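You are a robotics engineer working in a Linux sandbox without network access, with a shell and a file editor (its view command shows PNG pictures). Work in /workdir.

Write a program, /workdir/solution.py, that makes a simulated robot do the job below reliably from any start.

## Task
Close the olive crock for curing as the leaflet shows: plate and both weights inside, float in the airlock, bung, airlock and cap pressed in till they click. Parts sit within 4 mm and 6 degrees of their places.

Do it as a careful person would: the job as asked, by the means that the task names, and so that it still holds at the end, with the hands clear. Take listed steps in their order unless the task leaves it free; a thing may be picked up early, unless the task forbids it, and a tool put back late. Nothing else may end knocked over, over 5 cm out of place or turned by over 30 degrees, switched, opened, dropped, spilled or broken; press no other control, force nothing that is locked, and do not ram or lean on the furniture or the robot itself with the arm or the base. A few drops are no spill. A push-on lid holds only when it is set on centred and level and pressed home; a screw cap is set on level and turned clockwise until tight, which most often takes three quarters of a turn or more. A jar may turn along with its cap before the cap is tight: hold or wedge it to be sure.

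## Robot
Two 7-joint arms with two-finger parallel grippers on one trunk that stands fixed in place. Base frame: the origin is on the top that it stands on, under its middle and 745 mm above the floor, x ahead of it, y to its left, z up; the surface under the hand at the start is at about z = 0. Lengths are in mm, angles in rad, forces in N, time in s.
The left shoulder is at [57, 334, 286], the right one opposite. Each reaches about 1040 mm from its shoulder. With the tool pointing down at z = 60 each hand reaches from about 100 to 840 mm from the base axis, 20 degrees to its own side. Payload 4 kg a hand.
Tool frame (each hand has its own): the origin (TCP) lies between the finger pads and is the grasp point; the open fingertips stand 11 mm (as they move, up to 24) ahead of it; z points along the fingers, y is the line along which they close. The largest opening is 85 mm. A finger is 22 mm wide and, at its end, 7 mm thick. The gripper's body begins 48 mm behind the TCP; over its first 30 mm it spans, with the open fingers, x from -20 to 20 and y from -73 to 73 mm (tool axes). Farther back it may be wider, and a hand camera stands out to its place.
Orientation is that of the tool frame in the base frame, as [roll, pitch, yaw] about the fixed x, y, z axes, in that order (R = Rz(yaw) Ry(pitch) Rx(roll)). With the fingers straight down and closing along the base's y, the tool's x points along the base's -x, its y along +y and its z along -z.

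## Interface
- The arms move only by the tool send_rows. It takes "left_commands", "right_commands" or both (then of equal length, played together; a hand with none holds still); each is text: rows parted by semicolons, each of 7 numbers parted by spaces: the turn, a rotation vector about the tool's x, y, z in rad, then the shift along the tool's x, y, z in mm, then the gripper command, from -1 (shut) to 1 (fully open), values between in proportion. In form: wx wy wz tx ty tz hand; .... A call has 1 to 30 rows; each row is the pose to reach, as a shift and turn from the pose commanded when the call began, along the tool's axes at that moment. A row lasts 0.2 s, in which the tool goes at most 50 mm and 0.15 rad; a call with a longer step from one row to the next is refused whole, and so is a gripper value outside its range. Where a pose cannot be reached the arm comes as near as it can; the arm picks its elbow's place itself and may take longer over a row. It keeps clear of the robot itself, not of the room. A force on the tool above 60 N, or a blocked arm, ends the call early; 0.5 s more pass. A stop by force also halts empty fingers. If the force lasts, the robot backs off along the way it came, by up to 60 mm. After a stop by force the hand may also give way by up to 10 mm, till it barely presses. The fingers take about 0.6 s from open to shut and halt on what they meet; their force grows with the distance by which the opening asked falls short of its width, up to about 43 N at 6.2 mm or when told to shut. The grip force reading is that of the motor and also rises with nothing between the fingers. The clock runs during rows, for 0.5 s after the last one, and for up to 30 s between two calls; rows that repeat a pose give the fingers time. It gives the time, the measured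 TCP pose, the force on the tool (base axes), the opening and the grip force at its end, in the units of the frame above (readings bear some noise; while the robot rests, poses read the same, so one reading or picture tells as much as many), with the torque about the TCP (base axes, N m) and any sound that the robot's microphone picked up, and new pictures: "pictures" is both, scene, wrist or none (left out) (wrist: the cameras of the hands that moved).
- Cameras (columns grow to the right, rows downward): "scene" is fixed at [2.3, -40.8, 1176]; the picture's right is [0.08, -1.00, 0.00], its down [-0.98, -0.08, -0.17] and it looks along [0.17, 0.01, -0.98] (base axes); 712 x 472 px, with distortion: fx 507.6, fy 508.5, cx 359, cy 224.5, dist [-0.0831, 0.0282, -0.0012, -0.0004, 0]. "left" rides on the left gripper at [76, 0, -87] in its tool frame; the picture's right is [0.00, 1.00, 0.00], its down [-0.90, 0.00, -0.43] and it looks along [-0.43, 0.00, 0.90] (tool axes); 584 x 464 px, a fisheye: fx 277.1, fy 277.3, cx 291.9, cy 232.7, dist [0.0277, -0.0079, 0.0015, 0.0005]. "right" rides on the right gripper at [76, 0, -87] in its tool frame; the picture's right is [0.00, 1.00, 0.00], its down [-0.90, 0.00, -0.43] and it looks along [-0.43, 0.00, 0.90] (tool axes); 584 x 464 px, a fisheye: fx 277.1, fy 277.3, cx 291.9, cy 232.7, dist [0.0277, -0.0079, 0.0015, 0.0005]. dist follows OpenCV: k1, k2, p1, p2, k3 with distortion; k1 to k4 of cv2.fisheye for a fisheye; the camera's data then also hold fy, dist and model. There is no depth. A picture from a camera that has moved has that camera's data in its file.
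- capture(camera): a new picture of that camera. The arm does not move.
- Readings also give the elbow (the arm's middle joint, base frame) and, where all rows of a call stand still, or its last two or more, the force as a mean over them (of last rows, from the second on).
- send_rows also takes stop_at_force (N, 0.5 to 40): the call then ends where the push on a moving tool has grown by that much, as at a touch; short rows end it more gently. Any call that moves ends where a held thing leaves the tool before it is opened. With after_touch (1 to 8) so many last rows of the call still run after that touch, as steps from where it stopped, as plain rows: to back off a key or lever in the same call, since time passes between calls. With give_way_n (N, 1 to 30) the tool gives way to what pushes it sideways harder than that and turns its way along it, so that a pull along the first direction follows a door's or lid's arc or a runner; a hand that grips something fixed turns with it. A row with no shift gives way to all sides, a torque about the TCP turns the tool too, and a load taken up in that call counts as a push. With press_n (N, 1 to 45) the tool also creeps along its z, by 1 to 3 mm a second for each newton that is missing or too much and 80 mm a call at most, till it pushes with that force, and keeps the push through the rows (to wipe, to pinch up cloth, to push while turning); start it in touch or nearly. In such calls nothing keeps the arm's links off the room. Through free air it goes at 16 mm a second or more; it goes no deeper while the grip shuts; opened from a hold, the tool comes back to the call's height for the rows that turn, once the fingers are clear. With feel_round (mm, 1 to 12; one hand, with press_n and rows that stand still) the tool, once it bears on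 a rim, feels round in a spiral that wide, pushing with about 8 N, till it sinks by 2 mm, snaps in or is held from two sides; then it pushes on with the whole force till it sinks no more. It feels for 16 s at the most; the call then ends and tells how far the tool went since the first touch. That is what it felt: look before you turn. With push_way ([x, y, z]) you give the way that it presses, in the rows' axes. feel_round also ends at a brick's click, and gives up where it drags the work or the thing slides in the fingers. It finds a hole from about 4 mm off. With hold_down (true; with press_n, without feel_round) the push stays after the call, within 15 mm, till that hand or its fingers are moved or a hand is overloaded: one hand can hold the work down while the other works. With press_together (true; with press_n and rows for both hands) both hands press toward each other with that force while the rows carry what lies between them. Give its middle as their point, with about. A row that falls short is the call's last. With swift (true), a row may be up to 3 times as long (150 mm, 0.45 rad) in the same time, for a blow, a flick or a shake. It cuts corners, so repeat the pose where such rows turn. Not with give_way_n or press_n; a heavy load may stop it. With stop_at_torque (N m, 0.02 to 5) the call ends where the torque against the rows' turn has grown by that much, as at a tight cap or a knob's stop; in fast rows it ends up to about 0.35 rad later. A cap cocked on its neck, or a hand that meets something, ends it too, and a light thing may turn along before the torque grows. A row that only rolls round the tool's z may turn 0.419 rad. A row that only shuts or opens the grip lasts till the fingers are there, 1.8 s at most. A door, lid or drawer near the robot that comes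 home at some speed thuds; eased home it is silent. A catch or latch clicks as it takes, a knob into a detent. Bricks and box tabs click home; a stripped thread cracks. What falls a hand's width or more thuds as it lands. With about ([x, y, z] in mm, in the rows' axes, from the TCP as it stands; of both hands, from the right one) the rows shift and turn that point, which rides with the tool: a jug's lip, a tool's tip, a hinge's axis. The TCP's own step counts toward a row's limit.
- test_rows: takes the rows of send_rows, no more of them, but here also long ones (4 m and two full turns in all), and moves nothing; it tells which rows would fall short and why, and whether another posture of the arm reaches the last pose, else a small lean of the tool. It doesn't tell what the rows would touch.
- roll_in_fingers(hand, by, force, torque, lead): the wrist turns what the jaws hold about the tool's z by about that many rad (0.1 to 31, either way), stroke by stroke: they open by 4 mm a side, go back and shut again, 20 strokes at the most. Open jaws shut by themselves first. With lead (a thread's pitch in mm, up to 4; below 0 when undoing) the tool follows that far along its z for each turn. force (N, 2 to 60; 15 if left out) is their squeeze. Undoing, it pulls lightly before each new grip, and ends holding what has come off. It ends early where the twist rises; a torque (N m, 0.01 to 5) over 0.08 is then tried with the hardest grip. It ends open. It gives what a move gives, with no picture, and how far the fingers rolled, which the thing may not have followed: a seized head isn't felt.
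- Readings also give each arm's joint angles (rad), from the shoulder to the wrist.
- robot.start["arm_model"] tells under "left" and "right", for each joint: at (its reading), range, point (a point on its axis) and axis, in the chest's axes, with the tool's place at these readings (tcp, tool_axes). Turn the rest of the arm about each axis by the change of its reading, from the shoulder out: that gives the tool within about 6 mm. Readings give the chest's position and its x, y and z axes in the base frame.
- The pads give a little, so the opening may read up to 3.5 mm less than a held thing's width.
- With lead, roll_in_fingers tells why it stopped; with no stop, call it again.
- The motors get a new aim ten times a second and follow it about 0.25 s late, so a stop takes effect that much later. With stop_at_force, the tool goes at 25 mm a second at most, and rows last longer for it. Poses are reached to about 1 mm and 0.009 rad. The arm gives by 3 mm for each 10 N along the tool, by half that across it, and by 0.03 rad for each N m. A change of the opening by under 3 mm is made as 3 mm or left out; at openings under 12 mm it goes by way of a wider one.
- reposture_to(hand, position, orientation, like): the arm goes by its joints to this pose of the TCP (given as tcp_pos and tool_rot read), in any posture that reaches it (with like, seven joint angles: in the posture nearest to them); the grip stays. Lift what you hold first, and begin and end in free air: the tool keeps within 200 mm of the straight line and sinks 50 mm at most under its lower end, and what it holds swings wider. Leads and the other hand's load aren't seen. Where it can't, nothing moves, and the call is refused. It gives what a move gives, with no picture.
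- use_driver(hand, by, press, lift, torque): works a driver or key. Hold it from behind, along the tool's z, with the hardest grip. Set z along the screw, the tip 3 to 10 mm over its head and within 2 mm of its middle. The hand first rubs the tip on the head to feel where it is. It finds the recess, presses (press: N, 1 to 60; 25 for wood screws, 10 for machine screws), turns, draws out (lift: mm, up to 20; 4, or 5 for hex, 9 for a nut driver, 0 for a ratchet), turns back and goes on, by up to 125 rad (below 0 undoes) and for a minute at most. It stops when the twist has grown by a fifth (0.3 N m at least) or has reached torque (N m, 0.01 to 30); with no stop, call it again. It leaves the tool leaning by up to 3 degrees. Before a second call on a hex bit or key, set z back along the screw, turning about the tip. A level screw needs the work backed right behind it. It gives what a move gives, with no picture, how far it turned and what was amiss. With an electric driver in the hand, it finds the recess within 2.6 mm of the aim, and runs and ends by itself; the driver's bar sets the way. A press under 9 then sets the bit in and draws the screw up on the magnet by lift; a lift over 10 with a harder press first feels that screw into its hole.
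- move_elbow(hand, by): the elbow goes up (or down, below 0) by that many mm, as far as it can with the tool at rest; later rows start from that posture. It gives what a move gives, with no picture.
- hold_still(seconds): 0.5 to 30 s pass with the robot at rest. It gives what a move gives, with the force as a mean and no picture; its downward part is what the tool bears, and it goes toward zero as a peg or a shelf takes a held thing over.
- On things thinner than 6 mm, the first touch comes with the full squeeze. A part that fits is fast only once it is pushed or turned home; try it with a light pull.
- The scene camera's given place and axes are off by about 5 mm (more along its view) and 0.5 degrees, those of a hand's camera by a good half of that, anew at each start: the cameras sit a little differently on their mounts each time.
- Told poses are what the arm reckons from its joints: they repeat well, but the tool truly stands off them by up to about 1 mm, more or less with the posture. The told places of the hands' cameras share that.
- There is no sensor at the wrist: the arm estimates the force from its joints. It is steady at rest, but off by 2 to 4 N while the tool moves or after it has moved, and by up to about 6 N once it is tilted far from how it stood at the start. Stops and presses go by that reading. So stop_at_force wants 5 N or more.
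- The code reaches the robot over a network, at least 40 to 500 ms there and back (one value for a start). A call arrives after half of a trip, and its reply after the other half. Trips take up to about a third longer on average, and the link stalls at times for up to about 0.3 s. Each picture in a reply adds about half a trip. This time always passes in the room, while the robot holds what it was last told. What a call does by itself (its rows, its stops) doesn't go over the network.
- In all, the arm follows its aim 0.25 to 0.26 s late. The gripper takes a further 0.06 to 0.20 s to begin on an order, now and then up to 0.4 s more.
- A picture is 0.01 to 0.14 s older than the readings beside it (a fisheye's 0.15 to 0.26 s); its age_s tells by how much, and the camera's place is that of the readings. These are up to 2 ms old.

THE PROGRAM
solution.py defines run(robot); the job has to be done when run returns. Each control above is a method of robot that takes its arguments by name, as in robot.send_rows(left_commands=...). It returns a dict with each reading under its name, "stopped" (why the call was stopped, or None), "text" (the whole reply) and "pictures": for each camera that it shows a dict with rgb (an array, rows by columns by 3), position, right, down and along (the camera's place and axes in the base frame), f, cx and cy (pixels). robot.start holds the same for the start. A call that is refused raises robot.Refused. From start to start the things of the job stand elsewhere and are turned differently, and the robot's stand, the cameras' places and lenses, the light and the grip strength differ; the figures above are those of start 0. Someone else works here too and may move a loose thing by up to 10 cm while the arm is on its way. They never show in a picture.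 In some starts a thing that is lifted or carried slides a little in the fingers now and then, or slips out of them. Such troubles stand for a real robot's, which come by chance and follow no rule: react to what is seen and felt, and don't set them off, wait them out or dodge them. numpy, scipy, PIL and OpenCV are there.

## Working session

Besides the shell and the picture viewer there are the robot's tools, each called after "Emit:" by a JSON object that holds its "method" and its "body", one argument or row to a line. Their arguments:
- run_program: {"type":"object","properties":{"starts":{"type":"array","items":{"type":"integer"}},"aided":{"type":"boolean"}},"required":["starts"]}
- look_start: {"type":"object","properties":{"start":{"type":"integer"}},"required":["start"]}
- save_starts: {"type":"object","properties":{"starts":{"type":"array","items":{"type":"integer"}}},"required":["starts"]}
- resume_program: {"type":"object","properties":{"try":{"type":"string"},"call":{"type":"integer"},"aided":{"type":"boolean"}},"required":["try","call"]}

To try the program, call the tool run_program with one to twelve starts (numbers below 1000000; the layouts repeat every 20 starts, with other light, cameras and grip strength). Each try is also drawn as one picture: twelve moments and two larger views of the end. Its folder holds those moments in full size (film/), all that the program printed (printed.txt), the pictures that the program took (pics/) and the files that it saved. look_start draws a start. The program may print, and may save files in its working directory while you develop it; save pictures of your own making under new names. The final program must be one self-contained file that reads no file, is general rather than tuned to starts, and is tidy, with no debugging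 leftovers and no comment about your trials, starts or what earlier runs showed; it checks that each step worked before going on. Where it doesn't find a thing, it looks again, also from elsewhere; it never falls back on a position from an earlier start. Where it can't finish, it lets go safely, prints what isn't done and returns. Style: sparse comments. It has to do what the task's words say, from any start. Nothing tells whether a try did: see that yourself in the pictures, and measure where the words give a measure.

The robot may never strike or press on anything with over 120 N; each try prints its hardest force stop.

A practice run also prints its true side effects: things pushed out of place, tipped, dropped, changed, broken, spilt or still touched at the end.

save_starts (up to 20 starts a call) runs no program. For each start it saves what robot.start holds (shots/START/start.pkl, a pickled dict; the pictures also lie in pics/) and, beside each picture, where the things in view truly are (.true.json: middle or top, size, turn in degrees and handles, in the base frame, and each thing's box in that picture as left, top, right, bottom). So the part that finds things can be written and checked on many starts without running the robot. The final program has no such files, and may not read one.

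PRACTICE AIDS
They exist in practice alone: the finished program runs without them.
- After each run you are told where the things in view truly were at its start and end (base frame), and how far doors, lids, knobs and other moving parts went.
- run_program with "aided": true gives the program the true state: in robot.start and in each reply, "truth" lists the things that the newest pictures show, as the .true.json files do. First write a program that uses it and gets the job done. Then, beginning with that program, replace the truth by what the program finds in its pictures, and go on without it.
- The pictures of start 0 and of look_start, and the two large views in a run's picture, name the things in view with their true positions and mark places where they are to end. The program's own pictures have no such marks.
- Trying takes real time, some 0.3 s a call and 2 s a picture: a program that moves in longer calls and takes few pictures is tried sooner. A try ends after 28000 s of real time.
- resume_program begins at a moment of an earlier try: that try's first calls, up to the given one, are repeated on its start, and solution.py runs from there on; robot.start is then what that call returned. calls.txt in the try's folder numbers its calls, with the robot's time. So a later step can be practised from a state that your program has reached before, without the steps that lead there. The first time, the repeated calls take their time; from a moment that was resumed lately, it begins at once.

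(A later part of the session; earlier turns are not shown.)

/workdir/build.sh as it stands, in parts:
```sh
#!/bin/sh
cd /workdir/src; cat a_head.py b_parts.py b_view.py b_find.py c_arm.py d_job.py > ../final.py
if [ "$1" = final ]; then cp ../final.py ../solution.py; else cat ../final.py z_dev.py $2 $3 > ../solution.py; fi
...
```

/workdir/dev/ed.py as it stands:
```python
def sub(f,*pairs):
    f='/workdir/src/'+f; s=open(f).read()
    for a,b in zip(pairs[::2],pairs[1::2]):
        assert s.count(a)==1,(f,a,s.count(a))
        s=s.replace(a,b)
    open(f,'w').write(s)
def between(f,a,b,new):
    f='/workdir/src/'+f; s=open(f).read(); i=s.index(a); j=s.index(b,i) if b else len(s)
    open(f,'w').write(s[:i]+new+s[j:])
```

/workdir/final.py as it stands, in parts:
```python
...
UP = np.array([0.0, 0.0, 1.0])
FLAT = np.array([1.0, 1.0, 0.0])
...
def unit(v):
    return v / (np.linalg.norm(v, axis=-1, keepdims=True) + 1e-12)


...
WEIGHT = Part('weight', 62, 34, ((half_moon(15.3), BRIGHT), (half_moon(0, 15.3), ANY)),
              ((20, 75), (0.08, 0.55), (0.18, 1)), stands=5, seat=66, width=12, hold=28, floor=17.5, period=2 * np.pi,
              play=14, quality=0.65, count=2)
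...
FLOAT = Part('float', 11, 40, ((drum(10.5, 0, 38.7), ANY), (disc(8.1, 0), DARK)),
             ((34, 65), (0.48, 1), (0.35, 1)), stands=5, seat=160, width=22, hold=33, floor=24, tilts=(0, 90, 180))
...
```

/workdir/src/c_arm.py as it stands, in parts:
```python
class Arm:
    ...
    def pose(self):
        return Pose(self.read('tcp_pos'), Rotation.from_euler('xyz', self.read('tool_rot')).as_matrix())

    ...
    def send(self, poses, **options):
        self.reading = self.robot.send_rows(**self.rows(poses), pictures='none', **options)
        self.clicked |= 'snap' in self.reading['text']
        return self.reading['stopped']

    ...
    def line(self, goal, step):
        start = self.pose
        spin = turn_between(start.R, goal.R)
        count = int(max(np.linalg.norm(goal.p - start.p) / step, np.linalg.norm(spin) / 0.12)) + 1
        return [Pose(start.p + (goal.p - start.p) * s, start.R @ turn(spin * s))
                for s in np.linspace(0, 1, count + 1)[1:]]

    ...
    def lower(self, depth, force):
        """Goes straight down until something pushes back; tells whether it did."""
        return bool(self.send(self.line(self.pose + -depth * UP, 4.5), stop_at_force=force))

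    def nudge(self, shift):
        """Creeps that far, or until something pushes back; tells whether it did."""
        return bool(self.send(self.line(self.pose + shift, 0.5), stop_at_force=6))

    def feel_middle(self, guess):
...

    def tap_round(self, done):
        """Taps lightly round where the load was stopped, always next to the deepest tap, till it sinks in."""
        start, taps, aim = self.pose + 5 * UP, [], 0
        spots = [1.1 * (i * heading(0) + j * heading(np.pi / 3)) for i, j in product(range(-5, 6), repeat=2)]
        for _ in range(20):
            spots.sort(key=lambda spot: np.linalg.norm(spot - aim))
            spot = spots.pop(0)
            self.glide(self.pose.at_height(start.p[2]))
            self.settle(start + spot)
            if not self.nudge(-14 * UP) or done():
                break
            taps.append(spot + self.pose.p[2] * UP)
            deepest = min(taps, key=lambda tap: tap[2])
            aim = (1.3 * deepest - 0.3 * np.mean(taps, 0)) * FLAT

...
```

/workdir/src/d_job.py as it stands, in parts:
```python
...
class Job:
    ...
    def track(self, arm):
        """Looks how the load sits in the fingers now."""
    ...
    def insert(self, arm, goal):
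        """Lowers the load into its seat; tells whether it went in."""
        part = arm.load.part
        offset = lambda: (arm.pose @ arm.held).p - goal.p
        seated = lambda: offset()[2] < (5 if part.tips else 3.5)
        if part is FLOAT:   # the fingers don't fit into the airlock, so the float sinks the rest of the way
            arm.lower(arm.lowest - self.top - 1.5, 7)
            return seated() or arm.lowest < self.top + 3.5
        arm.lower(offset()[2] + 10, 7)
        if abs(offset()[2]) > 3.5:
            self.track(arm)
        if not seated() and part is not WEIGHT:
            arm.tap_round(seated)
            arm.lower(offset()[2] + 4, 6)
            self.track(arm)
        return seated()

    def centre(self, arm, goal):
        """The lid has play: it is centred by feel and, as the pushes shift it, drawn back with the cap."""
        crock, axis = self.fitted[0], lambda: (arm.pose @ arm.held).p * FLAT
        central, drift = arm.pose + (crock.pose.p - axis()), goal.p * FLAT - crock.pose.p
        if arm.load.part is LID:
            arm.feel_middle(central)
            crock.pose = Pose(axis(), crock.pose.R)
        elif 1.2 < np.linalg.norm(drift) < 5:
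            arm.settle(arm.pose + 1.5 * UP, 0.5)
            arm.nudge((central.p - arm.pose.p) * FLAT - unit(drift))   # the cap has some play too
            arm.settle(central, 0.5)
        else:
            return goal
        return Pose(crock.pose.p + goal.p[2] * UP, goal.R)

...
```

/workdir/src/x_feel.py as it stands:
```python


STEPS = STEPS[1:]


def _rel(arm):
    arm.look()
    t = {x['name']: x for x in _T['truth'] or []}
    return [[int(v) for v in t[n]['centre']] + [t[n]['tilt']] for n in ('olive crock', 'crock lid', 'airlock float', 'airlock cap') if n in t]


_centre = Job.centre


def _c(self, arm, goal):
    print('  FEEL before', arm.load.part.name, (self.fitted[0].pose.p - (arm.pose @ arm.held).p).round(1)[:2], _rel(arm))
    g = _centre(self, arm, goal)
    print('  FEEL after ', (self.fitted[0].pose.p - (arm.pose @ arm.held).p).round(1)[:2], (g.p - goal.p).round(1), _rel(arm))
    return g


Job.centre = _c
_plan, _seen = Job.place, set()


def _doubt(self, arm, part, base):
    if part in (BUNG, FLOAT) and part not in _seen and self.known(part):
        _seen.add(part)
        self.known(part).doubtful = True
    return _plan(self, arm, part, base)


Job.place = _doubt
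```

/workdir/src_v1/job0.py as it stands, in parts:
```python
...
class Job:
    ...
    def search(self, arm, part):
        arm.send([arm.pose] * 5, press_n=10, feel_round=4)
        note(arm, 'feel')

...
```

Emit:
{"method": "run_program", "body": {
  "starts": [53,82,60,73,66,77],
  "aided": true
}}

```text
start 53: the program ran to its end; ended at 493 s after 322 calls; force stops 0; side effects: none; picture: runs/045_start53/film.png
truly, at the start (base frame, mm): olive crock middle [341.0, -147.0, 58.0], turned -88.0 degrees; pressing plate middle [271.0, 270.0, 24.0], turned -63.0 degrees; half-moon weight middle [222.0, 128.0, 22.0], turned -93.0 degrees; half-moon weight middle [330.0, 122.0, 22.0], turned 87.0 degrees; crock lid middle [295.0, -403.0, 22.0], turned -90.0 degrees; airlock float middle [293.0, -553.0, 25.0], turned -90.0 degrees; rubber bung middle [222.0, -540.0, 19.0], turned 21.0 degrees; airlock body middle [390.0, -558.0, 38.0], turned -90.0 degrees; airlock cap middle [405.0, -470.0, 13.0], turned -90.0 degrees; olive crock leaflet middle [564.0, -115.0, 133.0], turned -90.0 degrees; airlock tray middle [305.0, -458.0, 11.0], turned -90.0 degrees
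truly, at the end (base frame, mm): olive crock middle [341.0, -147.0, 58.0], turned -88.0 degrees; pressing plate middle [271.0, 270.0, 24.0], turned -63.0 degrees; half-moon weight middle [222.0, 128.0, 22.0], turned -93.0 degrees; half-moon weight middle [330.0, 122.0, 22.0], turned 87.0 degrees; crock lid middle [341.0, -147.0, 125.0], turned -42.0 degrees; airlock float middle [340.0, -148.0, 180.0], turned -15.0 degrees; rubber bung middle [341.0, -147.0, 144.0], turned 98.0 degrees; airlock body middle [341.0, -147.0, 174.0], turned -27.0 degrees; airlock cap middle [341.0, -147.0, 204.0], turned -43.0 degrees; balcony door left sash middle [239.0, 491.0, 362.0], slid to 0.0 (shut 0.0, open 600.0); airlock tray middle [305.0, -458.0, 11.0], turned -90.0 degrees; weights tray middle [287.0, 197.0, 6.0], turned -93.0 degrees
truly, parts that move: balcony door left sash slides from 0 (shut) to 600 (open) mm: 0 at the start, 0 to 0 on the way, 0 at the end

start 82: the program ran to its end; ended at 462 s after 284 calls; force stops 0; side effects: none; picture: runs/045_start82/film.png
truly, at the start (base frame, mm): olive crock middle [384.0, -27.0, 58.0], turned -96.0 degrees; pressing plate middle [328.0, 342.0, 24.0], turned -63.0 degrees; half-moon weight middle [283.0, 174.0, 22.0], turned -129.0 degrees; half-moon weight middle [386.0, 194.0, 22.0], turned 87.0 degrees; crock lid middle [345.0, -353.0, 22.0], turned -90.0 degrees; airlock float middle [343.0, -503.0, 25.0], turned -90.0 degrees; rubber bung middle [198.0, -483.0, 14.0], turned -32.0 degrees; airlock body middle [440.0, -508.0, 38.0], turned -90.0 degrees; airlock cap middle [455.0, -420.0, 13.0], turned -90.0 degrees; olive crock leaflet middle [605.0, -73.0, 133.0], turned -90.0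 degrees; airlock tray middle [355.0, -408.0, 11.0], turned -90.0 degrees
truly, at the end (base frame, mm): olive crock middle [384.0, -27.0, 58.0], turned -96.0 degrees; pressing plate middle [328.0, 342.0, 24.0], turned -63.0 degrees; half-moon weight middle [283.0, 174.0, 22.0], turned -129.0 degrees; half-moon weight middle [386.0, 194.0, 22.0], turned 87.0 degrees; crock lid middle [384.0, -27.0, 125.0], turned -48.0 degrees; airlock float middle [384.0, -28.0, 180.0], turned -39.0 degrees; rubber bung middle [384.0, -27.0, 144.0], turned 59.0 degrees; airlock body middle [384.0, -27.0, 174.0], turned -17.0 degrees; airlock cap middle [384.0, -27.0, 204.0], turned -28.0 degrees; balcony door left sash middle [289.0, 541.0, 362.0], slid to 0.0 (shut 0.0, open 600.0); weights tray middle [344.0, 269.0, 6.0], turned -93.0 degrees; airlock tray middle [355.0, -408.0, 11.0], turned -90.0 degrees
truly, parts that move: balcony door left sash slides from 0 (shut) to 600 (open) mm: 0 at the start, 0 to 0 on the way, 0 at the end

start 60: the program ran to its end; ended at 527 s after 329 calls; force stops 0; side effects: none; picture: runs/045_start60/film.png
truly, at the start (base frame, mm): olive crock middle [397.0, 109.0, 58.0], turned 21.0 degrees; pressing plate middle [321.0, 521.0, 24.0], turned -57.0 degrees; half-moon weight middle [255.0, 353.0, 22.0], turned 36.0 degrees; half-moon weight middle [394.0, 380.0, 22.0], turned 93.0 degrees; crock lid middle [344.0, -156.0, 22.0], turned -90.0 degrees; airlock float middle [341.0, -306.0, 25.0], turned -90.0 degrees; rubber bung middle [104.0, -129.0, 14.0], turned -127.0 degrees; airlock body middle [437.0, -311.0, 38.0], turned -90.0 degrees; airlock cap middle [453.0, -223.0, 13.0], turned -90.0 degrees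; olive crock leaflet middle [605.0, 127.0, 133.0], turned -90.0 degrees; airlock tray middle [353.0, -211.0, 11.0], turned -90.0 degrees
truly, at the end (base frame, mm): olive crock middle [397.0, 109.0, 58.0], turned 21.0 degrees; pressing plate middle [321.0, 521.0, 24.0], turned -57.0 degrees; half-moon weight middle [255.0, 353.0, 22.0], turned 36.0 degrees; half-moon weight middle [394.0, 380.0, 22.0], turned 93.0 degrees; crock lid middle [395.0, 111.0, 125.0], turned -68.0 degrees; airlock float middle [396.0, 110.0, 180.0], turned -45.0 degrees; rubber bung middle [395.0, 111.0, 144.0], turned -144.0 degrees; airlock body middle [395.0, 111.0, 174.0], turned -46.0 degrees; airlock cap middle [395.0, 111.0, 204.0], turned -50.0 degrees; balcony door left sash middle [289.0, 741.0, 362.0], slid to 0.0 (shut 0.0, open 600.0); weights tray middle [344.0, 450.0, 6.0], turned -87.0 degrees; airlock tray middle [353.0, -211.0, 11.0], turned -90.0 degrees
truly, parts that move: balcony door left sash slides from 0 (shut) to 600 (open) mm: 0 at the start, 0 to 0 on the way, 0 at the end

start 73: the program ran to its end; ended at 545 s after 297 calls; force stops 0; side effects: none; picture: runs/045_start73/film.png
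truly, at the start (base frame, mm): olive crock middle [341.0, -147.0, 58.0], turned -88.0 degrees; pressing plate middle [271.0, 269.0, 24.0], turned -63.0 degrees; half-moon weight middle [222.0, 128.0, 22.0], turned -93.0 degrees; half-moon weight middle [330.0, 122.0, 22.0], turned 87.0 degrees; crock lid middle [295.0, -403.0, 22.0], turned -90.0 degrees; airlock float middle [293.0, -553.0, 25.0], turned -90.0 degrees; rubber bung middle [222.0, -540.0, 19.0], turned 21.0 degrees; airlock body middle [390.0, -558.0, 38.0], turned -90.0 degrees; airlock cap middle [405.0, -470.0, 13.0], turned -90.0 degrees; olive crock leaflet middle [564.0, -115.0, 133.0], turned -90.0 degrees; airlock tray middle [305.0, -458.0, 11.0], turned -90.0 degrees; grooved pillar middle [246.0, -563.0, -110.0], turned -90.0 degrees; folded teal t-shirt middle [455.0, -456.0, -148.0], turned -91.0 degrees
truly, at the end (base frame, mm): olive crock middle [341.0, -147.0, 58.0], turned -88.0 degrees; pressing plate middle [271.0, 269.0, 24.0], turned -63.0 degrees; half-moon weight middle [222.0, 128.0, 22.0], turned -93.0 degrees; half-moon weight middle [330.0, 122.0, 22.0], turned 87.0 degrees; crock lid middle [339.0, -147.0, 125.0], turned -43.0 degrees; airlock float middle [339.0, -149.0, 180.0], turned -15.0 degrees; rubber bung middle [339.0, -147.0, 144.0], turned 107.0 degrees; airlock body middle [339.0, -147.0, 174.0], turned -28.0 degrees; airlock cap middle [339.0, -147.0, 204.0], turned -43.0 degrees; balcony door left sash middle [239.0, 491.0, 362.0], slid to 0.0 (shut 0.0, open 600.0); airlock tray middle [305.0, -458.0, 11.0], turned -90.0 degrees; weights tray middle [287.0, 196.0, 6.0], turned -93.0 degrees
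truly, parts that move: balcony door left sash slides from 0 (shut) to 600 (open) mm: 0 at the start, 0 to 0 on the way, 0 at the end

start 66: the program ran to its end; ended at 467 s after 280 calls; force stops 0; side effects: none; picture: runs/045_start66/film.png
truly, at the start (base frame, mm): olive crock middle [406.0, -73.0, 58.0], turned -100.0 degrees; pressing plate middle [316.0, 400.0, 24.0], turned -57.0 degrees; half-moon weight middle [283.0, 254.0, 22.0], turned -87.0 degrees; half-moon weight middle [391.0, 260.0, 22.0], turned 93.0 degrees; crock lid middle [345.0, -303.0, 22.0], turned -90.0 degrees; airlock float middle [343.0, -453.0, 25.0], turned -90.0 degrees; rubber bung middle [123.0, -193.0, 14.0], turned -119.0 degrees; airlock body middle [440.0, -458.0, 38.0], turned -90.0 degrees; airlock cap middle [455.0, -370.0, 13.0], turned -90.0 degrees; olive crock leaflet middle [605.0, -23.0, 133.0], turned -90.0 degrees; airlock tray middle [355.0, -358.0, 11.0], turned -90.0 degrees
truly, at the end (base frame, mm): olive crock middle [406.0, -74.0, 58.0], turned -100.0 degrees; pressing plate middle [316.0, 400.0, 24.0], turned -57.0 degrees; half-moon weight middle [283.0, 254.0, 22.0], turned -87.0 degrees; half-moon weight middle [391.0, 260.0, 22.0], turned 93.0 degrees; crock lid middle [405.0, -72.0, 125.0], turned -53.0 degrees; airlock float middle [406.0, -71.0, 180.0], turned -29.0 degrees; rubber bung middle [405.0, -72.0, 144.0], turned -141.0 degrees; airlock body middle [405.0, -72.0, 174.0], turned -38.0 degrees; airlock cap middle [405.0, -72.0, 204.0], turned -69.0 degrees; balcony door left sash middle [289.0, 591.0, 362.0], slid to 0.0 (shut 0.0, open 600.0); weights tray middle [340.0, 329.0, 6.0], turned -87.0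 degrees; airlock tray middle [355.0, -358.0, 11.0], turned -90.0 degrees
truly, parts that move: balcony door left sash slides from 0 (shut) to 600 (open) mm: 0 at the start, 0 to 0 on the way, 0 at the end

start 77: the program ran to its end; ended at 563 s after 301 calls; force stops 0; side effects: none; picture: runs/045_start77/film.png
truly, at the start (base frame, mm): olive crock middle [400.0, 126.0, 58.0], turned 77.0 degrees; pressing plate middle [307.0, 543.0, 24.0], turned -58.0 degrees; half-moon weight middle [270.0, 398.0, 22.0], turned -88.0 degrees; half-moon weight middle [378.0, 401.0, 22.0], turned 92.0 degrees; crock lid middle [345.0, -153.0, 22.0], turned -90.0 degrees; airlock float middle [343.0, -303.0, 25.0], turned -90.0 degrees; rubber bung middle [90.0, -110.0, 14.0], turned 43.0 degrees; airlock body middle [440.0, -308.0, 38.0], turned -90.0 degrees; airlock cap middle [455.0, -220.0, 13.0], turned -90.0 degrees; olive crock leaflet middle [605.0, 127.0, 133.0], turned -90.0 degrees; airlock tray middle [355.0, -208.0, 11.0], turned -90.0 degrees; weights tray middle [329.0, 472.0, 6.0], turned -88.0 degrees
truly, at the end (base frame, mm): olive crock middle [400.0, 126.0, 58.0], turned 77.0 degrees; pressing plate middle [307.0, 543.0, 24.0], turned -58.0 degrees; half-moon weight middle [270.0, 398.0, 22.0], turned -88.0 degrees; half-moon weight middle [378.0, 401.0, 22.0], turned 92.0 degrees; crock lid middle [400.0, 125.0, 125.0], turned -67.0 degrees; airlock float middle [402.0, 124.0, 180.0], turned -46.0 degrees; rubber bung middle [400.0, 125.0, 144.0], turned 22.0 degrees; airlock body middle [400.0, 125.0, 174.0], turned -36.0 degrees; airlock cap middle [400.0, 125.0, 204.0], turned -53.0 degrees; balcony door left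 sash middle [289.0, 741.0, 362.0], slid to 0.0 (shut 0.0, open 600.0); weights tray middle [329.0, 472.0, 6.0], turned -88.0 degrees; airlock tray middle [355.0, -208.0, 11.0], turned -90.0 degrees
truly, parts that move: balcony door left sash slides from 0 (shut) to 600 (open) mm: 0 at the start, 0 to 0 on the way, 0 at the end
```

```bash
cd /workdir && cp final_v1.py solution.py; python3 - <<'EOF'
import glob,re
for f in sorted(glob.glob('runs/045*/out.txt')):
    print(f); part=None; n=0
    for l in open(f):
        m=re.search(r'PLAN (\w+)',l)
        if m: part=m.group(1); n=0
        if "'stop_at_force': 6" in l: n+=1
        if 'inserted' in l: print('  ',part,'6N calls',n,l.strip())
        if 'TILT' in l and 'track' in l or 'FEEL' in l and 'lid' not in l or 'Trying' in l: print('     ',l.strip()[:170])
EOF
grep -n "PLAN bung" -A60 runs/045_start60/out.txt | cut -c1-150
```

```text
runs/045_start53/out.txt
   lid 6N calls 0 inserted True off [-0.1, 0.1, 0.3] foot-seat 0.3
      FEEL after  [0. 0.] [-1.1  0.5  0. ] [[341, -147, 58, 0], [340, -147, 125, 0], [293, -553, 25, 0], [405, -470, 13, 0]]
   bung 6N calls 10 inserted True off [-2.0, -1.5, 1.1] foot-seat 1.1
   airlock 6N calls 0 inserted True off [0.4, 0.2, 2.2] foot-seat 2.2
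   float 6N calls 0 inserted True off [-0.8, 0.2, 23.4] foot-seat 23.4
      track #46 [0.1, 0.2, 24.3] foot-seat 7.8 gap 43.2 err=[-0.0, -0.3, 0.8] TILT=4
      track #47 [0.1, 0.2, 24.4] foot-seat 2.1 gap 43.2 err=[0.2, -0.4, 0.8] TILT=3
   cap 6N calls 2 inserted True off [0.4, 0.4, 2.1] foot-seat 2.1
      FEEL before cap [0.3 1.1] [[341, -147, 58, 0], [340, -148, 125, 0], [339, -149, 180, 0], [341, -148, 206, 3]]
      FEEL after  [-0.2  0.4] [0.8 1.4 0. ] [[341, -147, 58, 0], [341, -147, 125, 0], [340, -148, 180, 0], [341, -148, 206, 3]]
runs/045_start60/out.txt
   lid 6N calls 0 inserted True off [-0.2, -0.3, -0.1] foot-seat -0.1
      FEEL after  [0. 0.] [-0.8  1.5  0. ] [[397, 109, 58, 0], [396, 109, 125, 0], [341, -306, 25, 0], [453, -223, 13, 0]]
   bung 6N calls 12 inserted True off [-0.2, -1.7, 0.4] foot-seat 0.4
   airlock 6N calls 0 inserted True off [0.6, 0.1, 1.8] foot-seat 1.8
   float 6N calls 0 inserted True off [-0.2, 0.3, 22.3] foot-seat 22.3
   cap 6N calls 0 inserted True off [0.6, -0.0, 0.1] foot-seat 0.1
      FEEL before cap [0.2 3.7] [[397, 109, 58, 0], [396, 107, 125, 0], [396, 106, 180, 0], [395, 107, 205, 0]]
      FEEL after  [ 0.2 -0.2] [0.7 3.6 0. ] [[397, 109, 58, 0], [396, 111, 125, 0], [396, 111, 180, 0], [395, 111, 205, 0]]
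runs/045_start66/out.txt
   lid 6N calls 0 inserted True off [-0.0, 1.2, 0.2] foot-seat 0.2
      FEEL after  [0. 0.] [-0.8  1.4  0. ] [[406, -73, 58, 0], [406, -73, 125, 0], [343, -453, 25, 0], [455, -370, 13, 0]]
   bung 6N calls 0 inserted True off [-0.6, 0.2, 0.9] foot-seat 0.9
   airlock 6N calls 0 inserted True off [0.2, 0.6, 1.9] foot-seat 1.9
   float 6N calls 0 inserted True off [-0.4, 0.4, 23.7] foot-seat 23.7
   cap 6N calls 0 inserted True off [-0.2, -0.4, 1.0] foot-seat 1.0
      FEEL before cap [-1.8  4.6] [[406, -74, 58, 0], [406, -76, 125, 0], [407, -74, 180, 0], [407, -75, 205, 0]]
      FEEL after  [ 0.1 -0. ] [-1.9  4.2  0. ] [[406, -74, 58, 0], [405, -72, 125, 0], [406, -71, 180, 0], [405, -71, 205, 0]]
runs/045_start73/out.txt
   lid 6N calls 0 inserted True off [0.6, -0.1, -0.3] foot-seat -0.3
      FEEL after  [0. 0.] [-0.6  2.1  0. ] [[341, -148, 58, 0], [341, -147, 125, 0], [293, -553, 25, 0], [405, -470, 13, 0]]
      track #23 [-0.9, -0.9, 36.1] foot-seat 6.9 gap 29.5 err=[0.1, -1.6, -0.6] TILT=9
   bung 6N calls 6 inserted True off [-0.0, 1.4, 0.1] foot-seat 0.1
   airlock 6N calls 0 inserted True off [-0.3, -0.0, 1.8] foot-seat 1.8
   float 6N calls 0 inserted True off [-0.1, -0.4, 21.5] foot-seat 21.5
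   cap 6N calls 0 inserted True off [-0.3, -0.2, 0.8] foot-seat 0.8
      FEEL before cap [-0.4  3.3] [[341, -148, 58, 0], [340, -150, 125, 0], [340, -151, 180, 0], [340, -150, 205, 1]]
      FEEL after  [ 0.2 -0.1] [-0.7  3.1  0. ] [[341, -147, 58, 0], [339, -147, 125, 0], [340, -149, 180, 0], [339, -147, 205, 1]]
runs/045_start77/out.txt
   lid 6N calls 0 inserted True off [-0.4, 0.6, 0.1] foot-seat 0.1
      FEEL after  [0. 0.] [-0.1  1.1  0. ] [[400, 126, 58, 0], [400, 126, 125, 0], [343, -303, 25, 0], [455, -220, 13, 0]]
   bung 6N calls 0 inserted True off [-0.8, -0.4, 1.8] foot-seat 1.8
   airlock 6N calls 0 inserted True off [-0.4, 0.1, 2.2] foot-seat 2.2
   float 6N calls 0 inserted True off [0.5, 0.2, 22.8] foot-seat 22.8
   cap 6N calls 8 inserted True off [-0.0, -0.6, 0.7] foot-seat 0.7
      FEEL before cap [-0.8  1.2] [[400, 126, 58, 0], [400, 125, 125, 0], [402, 124, 180, 0], [400, 125, 205, 0]]
      FEEL after  [-0.8  1.2] [0. 0. 0.] [[400, 126, 58, 0], [400, 125, 125, 0], [402, 124, 180, 0], [400, 125, 205, 0]]
runs/045_start82/out.txt
   lid 6N calls 0 inserted True off [0.1, 0.7, 0.6] foot-seat 0.6
      FEEL after  [0. 0.] [0.  0.9 0. ] [[384, -27, 58, 0], [384, -27, 125, 0], [343, -503, 25, 0], [455, -420, 13, 0]]
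      track #21 [3.1, 0.1, 43.1] foot-seat 35.8 gap 28.0 err=[-0.5, -3.9, -2.0] TILT=3
      track #22 [3.3, 0.0, 42.8] foot-seat 20.5 gap 28.8 err=[-0.7, -2.7, -2.2] TILT=3
      track #23 [3.3, 0.1, 41.6] foot-seat 7.4 gap 28.8 err=[-0.7, -2.8, -2.0] TILT=8
      track #24 [3.4, -0.0, 41.0] foot-seat 4.9 gap 28.8 err=[-0.7, -2.7, -2.1] TILT=11
   bung 6N calls 2 inserted True off [-0.8, -0.8, 4.9] foot-seat 4.9
   airlock 6N calls 0 inserted True off [0.1, 0.2, 2.3] foot-seat 2.3
   float 6N calls 0 inserted True off [-0.0, 0.4, 23.3] foot-seat 23.3
   cap 6N calls 0 inserted True off [-0.1, 0.7, 1.3] foot-seat 1.3
      FEEL before cap [1.1 0.2] [[384, -27, 58, 0], [384, -27, 125, 0], [384, -28, 180, 0], [383, -27, 205, 1]]
      FEEL after  [ 0. -0.] [1.  0.9 0. ] [[384, -27, 58, 0], [384, -27, 125, 0], [384, -28, 180, 0], [385, -27, 206, 1]]
71: 164.5 PLAN bung at [104.0, -130.0, 1.0] tilt 0 lean -8 relay False twist 2.67 room 29
72-   find #18 bung t0 r25: 0.91 [102.9, -130.6, -1.4] err=[-1.1, -1.6, -1.4]
73-   184.0 right {'stop_at_force': 10} p=[104.6, -129.4, 70.5] F=[0.1, -0.5, -0.7] gap=52.0 
74-   find #19 bung t0 r12: 0.87 [102.4, -131.1, -1.5] err=[-1.6, -2.1, -1.5]
75-   187.2 right {'stop_at_force': 10} p=[103.5, -130.1, 36.4] F=[0.8, -1.8, -1.5] gap=52.0 
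76-   find #20 bung t0 r12: 0.79 [102.7, -131.5, -0.7] err=[-1.3, -2.5, -0.7]
77-   held [3.8, -0.0, 38.1] gap 28.5 from [102.9, -131.1, -0.4] err=[-1.1, -2.1, -0.4]
78-   track #21 [3.6, 0.3, 38.8] foot-seat 40.1 gap 28.0 err=[-2.5, -2.4, -1.5]
79-   find #21 lid t0 r20: 0.62 [395.8, 108.0, 108.0] err=[-0.2, -1.0, 0.0]
80-   track #22 [3.3, -0.0, 39.2] foot-seat 19.7 gap 29.2 err=[-2.4, -2.3, -2.2]
81-   205.8 right {'stop_at_force': 7} p=[397.6, 109.2, 176.7] F=[1.5, -2.6, -0.2] gap=29.2 ["stopped in row 4 (right hand): the force on the tool cha
82-   track #23 [3.4, -0.2, 38.9] foot-seat 7.7 gap 29.2 err=[-2.3, -2.1, -1.8]
83-   211.3 right {'stop_at_force': 6} p=[397.3, 109.0, 176.5] F=[0.7, -2.2, 0.4] gap=29.2 ["stopped in row 15 (right hand): the force on the tool cha
84-   220.8 right {'stop_at_force': 6} p=[395.9, 108.8, 175.0] F=[0.4, -2.0, -0.4] gap=29.2 ["stopped in row 22 (right hand): the force on the tool ch
85-   227.9 right {'stop_at_force': 6} p=[395.4, 109.2, 175.0] F=[0.8, -1.9, -1.3] gap=29.2 ["stopped in row 25 (right hand): the force on the tool ch
86-   237.1 right {'stop_at_force': 6} p=[395.7, 109.8, 175.5] F=[0.8, -1.9, -0.9] gap=29.2 ["stopped in row 20 (right hand): the force on the tool ch
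87-   243.5 right {'stop_at_force': 6} p=[396.1, 108.4, 174.0] F=[-0.9, -1.7, -1.4] gap=29.2 ["stopped in row 21 (right hand): the force on the tool c
88-   252.8 right {'stop_at_force': 6} p=[397.3, 107.9, 175.7] F=[-0.3, -0.9, 0.5] gap=29.2 ["stopped in row 21 (right hand): the force on the tool ch
89-   260.7 right {'stop_at_force': 6} p=[396.2, 107.4, 174.4] F=[1.5, -1.4, -3.2] gap=29.2 ["stopped in row 23 (right hand): the force on the tool ch
90-   269.9 right {'stop_at_force': 6} p=[397.9, 108.5, 176.0] F=[0.4, -1.3, -0.3] gap=29.2 ["stopped in row 21 (right hand): the force on the tool ch
91-   278.8 right {'stop_at_force': 6} p=[396.3, 108.1, 174.7] F=[-0.3, -2.0, -0.3] gap=29.2 ["stopped in row 19 (right hand): the force on the tool c
92-   284.6 right {'stop_at_force': 6} p=[398.3, 107.2, 176.3] F=[0.4, -1.3, 0.3] gap=29.2 ["stopped in row 18 (right hand): the force on the tool cha
93-   294.1 right {'stop_at_force': 6} p=[396.1, 107.2, 173.8] F=[-0.1, 0.1, -1.4] gap=29.2 ["stopped in row 22 (right hand): the force on the tool ch
94-   295.1 right {'stop_at_force': 6} p=[396.9, 107.0, 168.1] F=[0.0, 0.5, 4.0] gap=29.2 
95-   track #24 [3.8, 0.0, 37.5] foot-seat 0.4 gap 29.2 err=[-1.3, -1.3, -0.7]
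96-   inserted True off [-0.2, -1.7, 0.4] foot-seat 0.4
97-   305.1 right {'stop_at_force': 6} p=[395.1, 108.3, 182.2] F=[-0.9, -2.2, 0.4] gap=12.8 ["stopped in row 4 (right hand): the force on the tool cha
98-   307.2 right {'press_n': 15} p=[395.0, 108.5, 181.9] F=[-1.2, -4.4, 15.1] gap=12.8 
99-   309.4 right {'press_n': 25} p=[394.8, 108.3, 181.7] F=[-3.6, -7.1, 26.8] gap=12.8 
100-   311.5 right {'press_n': 35} p=[394.9, 108.0, 181.0] F=[-4.2, -7.7, 35.5] gap=12.8 ['heard: snap']
101-   find #25 bung t0 r15: 0.83 [395.1, 105.9, 130.0] err=[-0.9, -1.1, 0.0]
102- 316.9 DONE bung off [-0.6, -2.2, 0.0]
103- 316.9 PLAN airlock at [438.0, -312.0, 9.0] tilt 0 lean 0 relay False twist 4.66 room 42
104-   find #26 airlock t0 r25: 0.85 [436.1, -312.0, 7.9] err=[-0.9, -1.0, 0.9]
105-   329.6 right {'stop_at_force': 10} p=[435.9, -311.5, 103.2] F=[0.2, -2.5, -0.2] gap=58.0 
106-   find #27 airlock t0 r12: 0.80 [436.5, -312.0, 7.2] err=[-0.5, -1.0, 0.2]
107-   332.9 right {'stop_at_force': 10} p=[437.0, -312.3, 67.7] F=[-0.3, -1.3, -0.2] gap=58.0 
108-   find #28 airlock t0 r12: 0.78 [436.9, -312.3, 7.5] err=[-0.1, -1.3, 0.5]
109-   held [-0.8, -0.0, 60.4] gap 36.0 from [436.7, -311.8, 7.9] err=[-0.3, -0.8, 0.9]
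110-   track #29 [-0.8, -0.1, 60.9] foot-seat 44.4 gap 35.5 err=[-0.2, -1.4, 0.2]
111-   find #29 bung t0 r20: 0.82 [395.3, 105.7, 130.0] err=[-0.7, -1.3, 0.0]
112-   track #30 [-0.9, -0.2, 60.9] foot-seat 23.0 gap 35.5 err=[-0.5, -1.1, -0.1]
113-   351.9 right {'stop_at_force': 7} p=[395.0, 106.3, 205.7] F=[0.0, -1.7, -0.7] gap=35.5 ["stopped in row 5 (right hand): the force on the tool ch
114-   inserted True off [0.6, 0.1, 1.8] foot-seat 1.8
115-   360.9 right {'stop_at_force': 6} p=[395.8, 105.5, 229.9] F=[-0.3, -1.1, 1.3] gap=25.2 ["stopped in row 4 (right hand): the force on the tool ch
116-   363.1 right {'press_n': 15} p=[395.8, 105.7, 229.4] F=[-0.5, -0.9, 15.0] gap=25.5 
117-   365.2 right {'press_n': 25} p=[396.2, 105.2, 228.7] F=[-1.3, -3.7, 27.0] gap=23.2 ['heard: snap']
118-   366.4 right  p=[394.5, 103.6, 229.8] F=[-0.7, -1.2, 0.1] gap=25.2 ['stopped in row 3 (right hand): the held thing left the tool; the commanded 
119-   find #31 airlock t0 r15: 0.88 [394.8, 105.7, 143.0] err=[-1.2, -1.3, 0.0]
120- 370.6 DONE airlock off [-0.4, -0.1, 0.0]
121-   find #32 float t0 r20: 0.94 [339.4, -307.2, 4.9] err=[-1.6, -1.2, -0.1]
122-   find #32 float t90 r20: 0.55 [342.2, -336.4, 14.1] err=[-0.8, -10.5, -10.9]
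123-   find #32 float t180 r20: 0.76 [339.4, -307.7, 43.0] err=[-1.6, -1.7, -2.0]
124-  identify 1 tilt 0 yaw 0 [0.94] [339.0, -307.0, 5.0] err=[-1.6, -1.2, -0.1]
125-   find #32 float t0 r20: 0.94 [339.4, -307.2, 4.9] err=[-1.6, -1.2, -0.1]
126-   find #32 float t90 r20: 0.55 [342.2, -336.3, 14.1] err=[-0.8, -10.4, -10.9]
127-   find #32 float t180 r20: 0.76 [339.4, -307.7, 43.1] err=[-1.6, -1.7, -1.9]
128-   find #33 float t0 r20: 0.94 [339.6, -305.9, 5.6] err=[-1.4, 0.1, 0.6]
129-   find #33 float t90 r20: 0.57 [370.5, -303.7, 11.1] err=[9.6, 1.2, -13.9]
130-   find #33 float t180 r20: 0.76 [339.8, -305.9, 44.0] err=[-1.2, 0.1, -1.0]
131-  identify 2 tilt 0 yaw 0 [0.67, 0.76] [339.0, -306.0, 5.0] err=[-1.6, 0.1, -0.3]
```

```bash
cd /workdir && python3 - <<'EOF'
import sys; sys.path.insert(0,'dev')
from ed import *
sub('c_arm.py','''    def nudge(self, shift):
        """Creeps that far, or until something pushes back; tells whether it did."""
        return bool(self.send(self.line(self.pose + shift, 0.5), stop_at_force=6))
''','''    def nudge(self, shift, force=6):
        """Creeps that far, or until something pushes back; tells whether it did."""
        poses = self.line(self.pose + shift, 0.5)
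        return any(self.send(poses[first:first + 30], stop_at_force=force) for first in range(0, len(poses), 30))
''','def tap_round(self, done):','def tap_round(self, depth, done):','''if not self.nudge(-14 * UP) or done():''','''if not self.nudge(-(depth + 5) * UP, 8) or done():''')
between('d_job.py','        offset = lambda: (arm.pose @ arm.held).p - goal.p','    def centre(','''        above = lambda: (arm.pose @ arm.held).p[2] - goal.p[2]
        seated = lambda: above() < (5 if part.tips else 3.5)
        if part is FLOAT:   # the fingers don't fit into the airlock, so the float sinks the rest of the way
            arm.lower(arm.lowest - self.top - 1.5, 7)
            return seated() or arm.lowest < self.top + 3.5
        if part.tips:       # a hard landing on the rim would cock it in the fingers
            arm.nudge(-(above() + 10) * UP, 8)
        else:
            arm.lower(above() + 10, 7)
        if abs(above()) > 3.5:
            self.track(arm)
        if not seated() and part is not WEIGHT:
            arm.tap_round(above() + 6, seated)
            self.track(arm)
        return seated()

''')
sub('d_job.py','''            arm.nudge((central.p - arm.pose.p) * FLAT - unit(drift))   # the cap has some play too
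''','''            arm.nudge((central.p - arm.pose.p) * FLAT)
''')
EOF
./build.sh dev x_feel.py; grep -n "def centre" -A16 final.py
cat > dev/ins.py <<'EOF'
import glob,re,sys
for f in sorted(glob.glob(sys.argv[1]+'/out.txt')):
    print(f); part=None; n=0
    for l in open(f):
        m=re.search(r'PLAN (\w+)',l)
        if m: part=m.group(1); n=0
        if "'stop_at_force': 8" in l and 'stopped' in l: n+=1
        if 'inserted' in l and part not in ('float','plate','weight'): print('  ',part,'taps',n,l.strip())
        if 'TILT' in l and 'track' in l or 'FEEL' in l and 'cap' in l or 'Trying' in l: print('     ',l.strip()[:170])
EOF
```

```text
1011:    def centre(self, arm, goal):
1012-        """The lid has play: it is centred by feel and, as the pushes shift it, drawn back with the cap."""
1013-        crock, axis = self.fitted[0], lambda: (arm.pose @ arm.held).p * FLAT
1014-        central, drift = arm.pose + (crock.pose.p - axis()), goal.p * FLAT - crock.pose.p
1015-        if arm.load.part is LID:
1016-            arm.feel_middle(central)
1017-            crock.pose = Pose(axis(), crock.pose.R)
1018-        elif 1.2 < np.linalg.norm(drift) < 5:
1019-            arm.settle(arm.pose + 1.5 * UP, 0.5)
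1020-            arm.nudge((central.p - arm.pose.p) * FLAT)
1021-            arm.settle(central, 0.5)
1022-        else:
1023-            return goal
1024-        return Pose(crock.pose.p + goal.p[2] * UP, goal.R)
1025-
1026-    def release(self, arm):
1027-        part = arm.load.part
```

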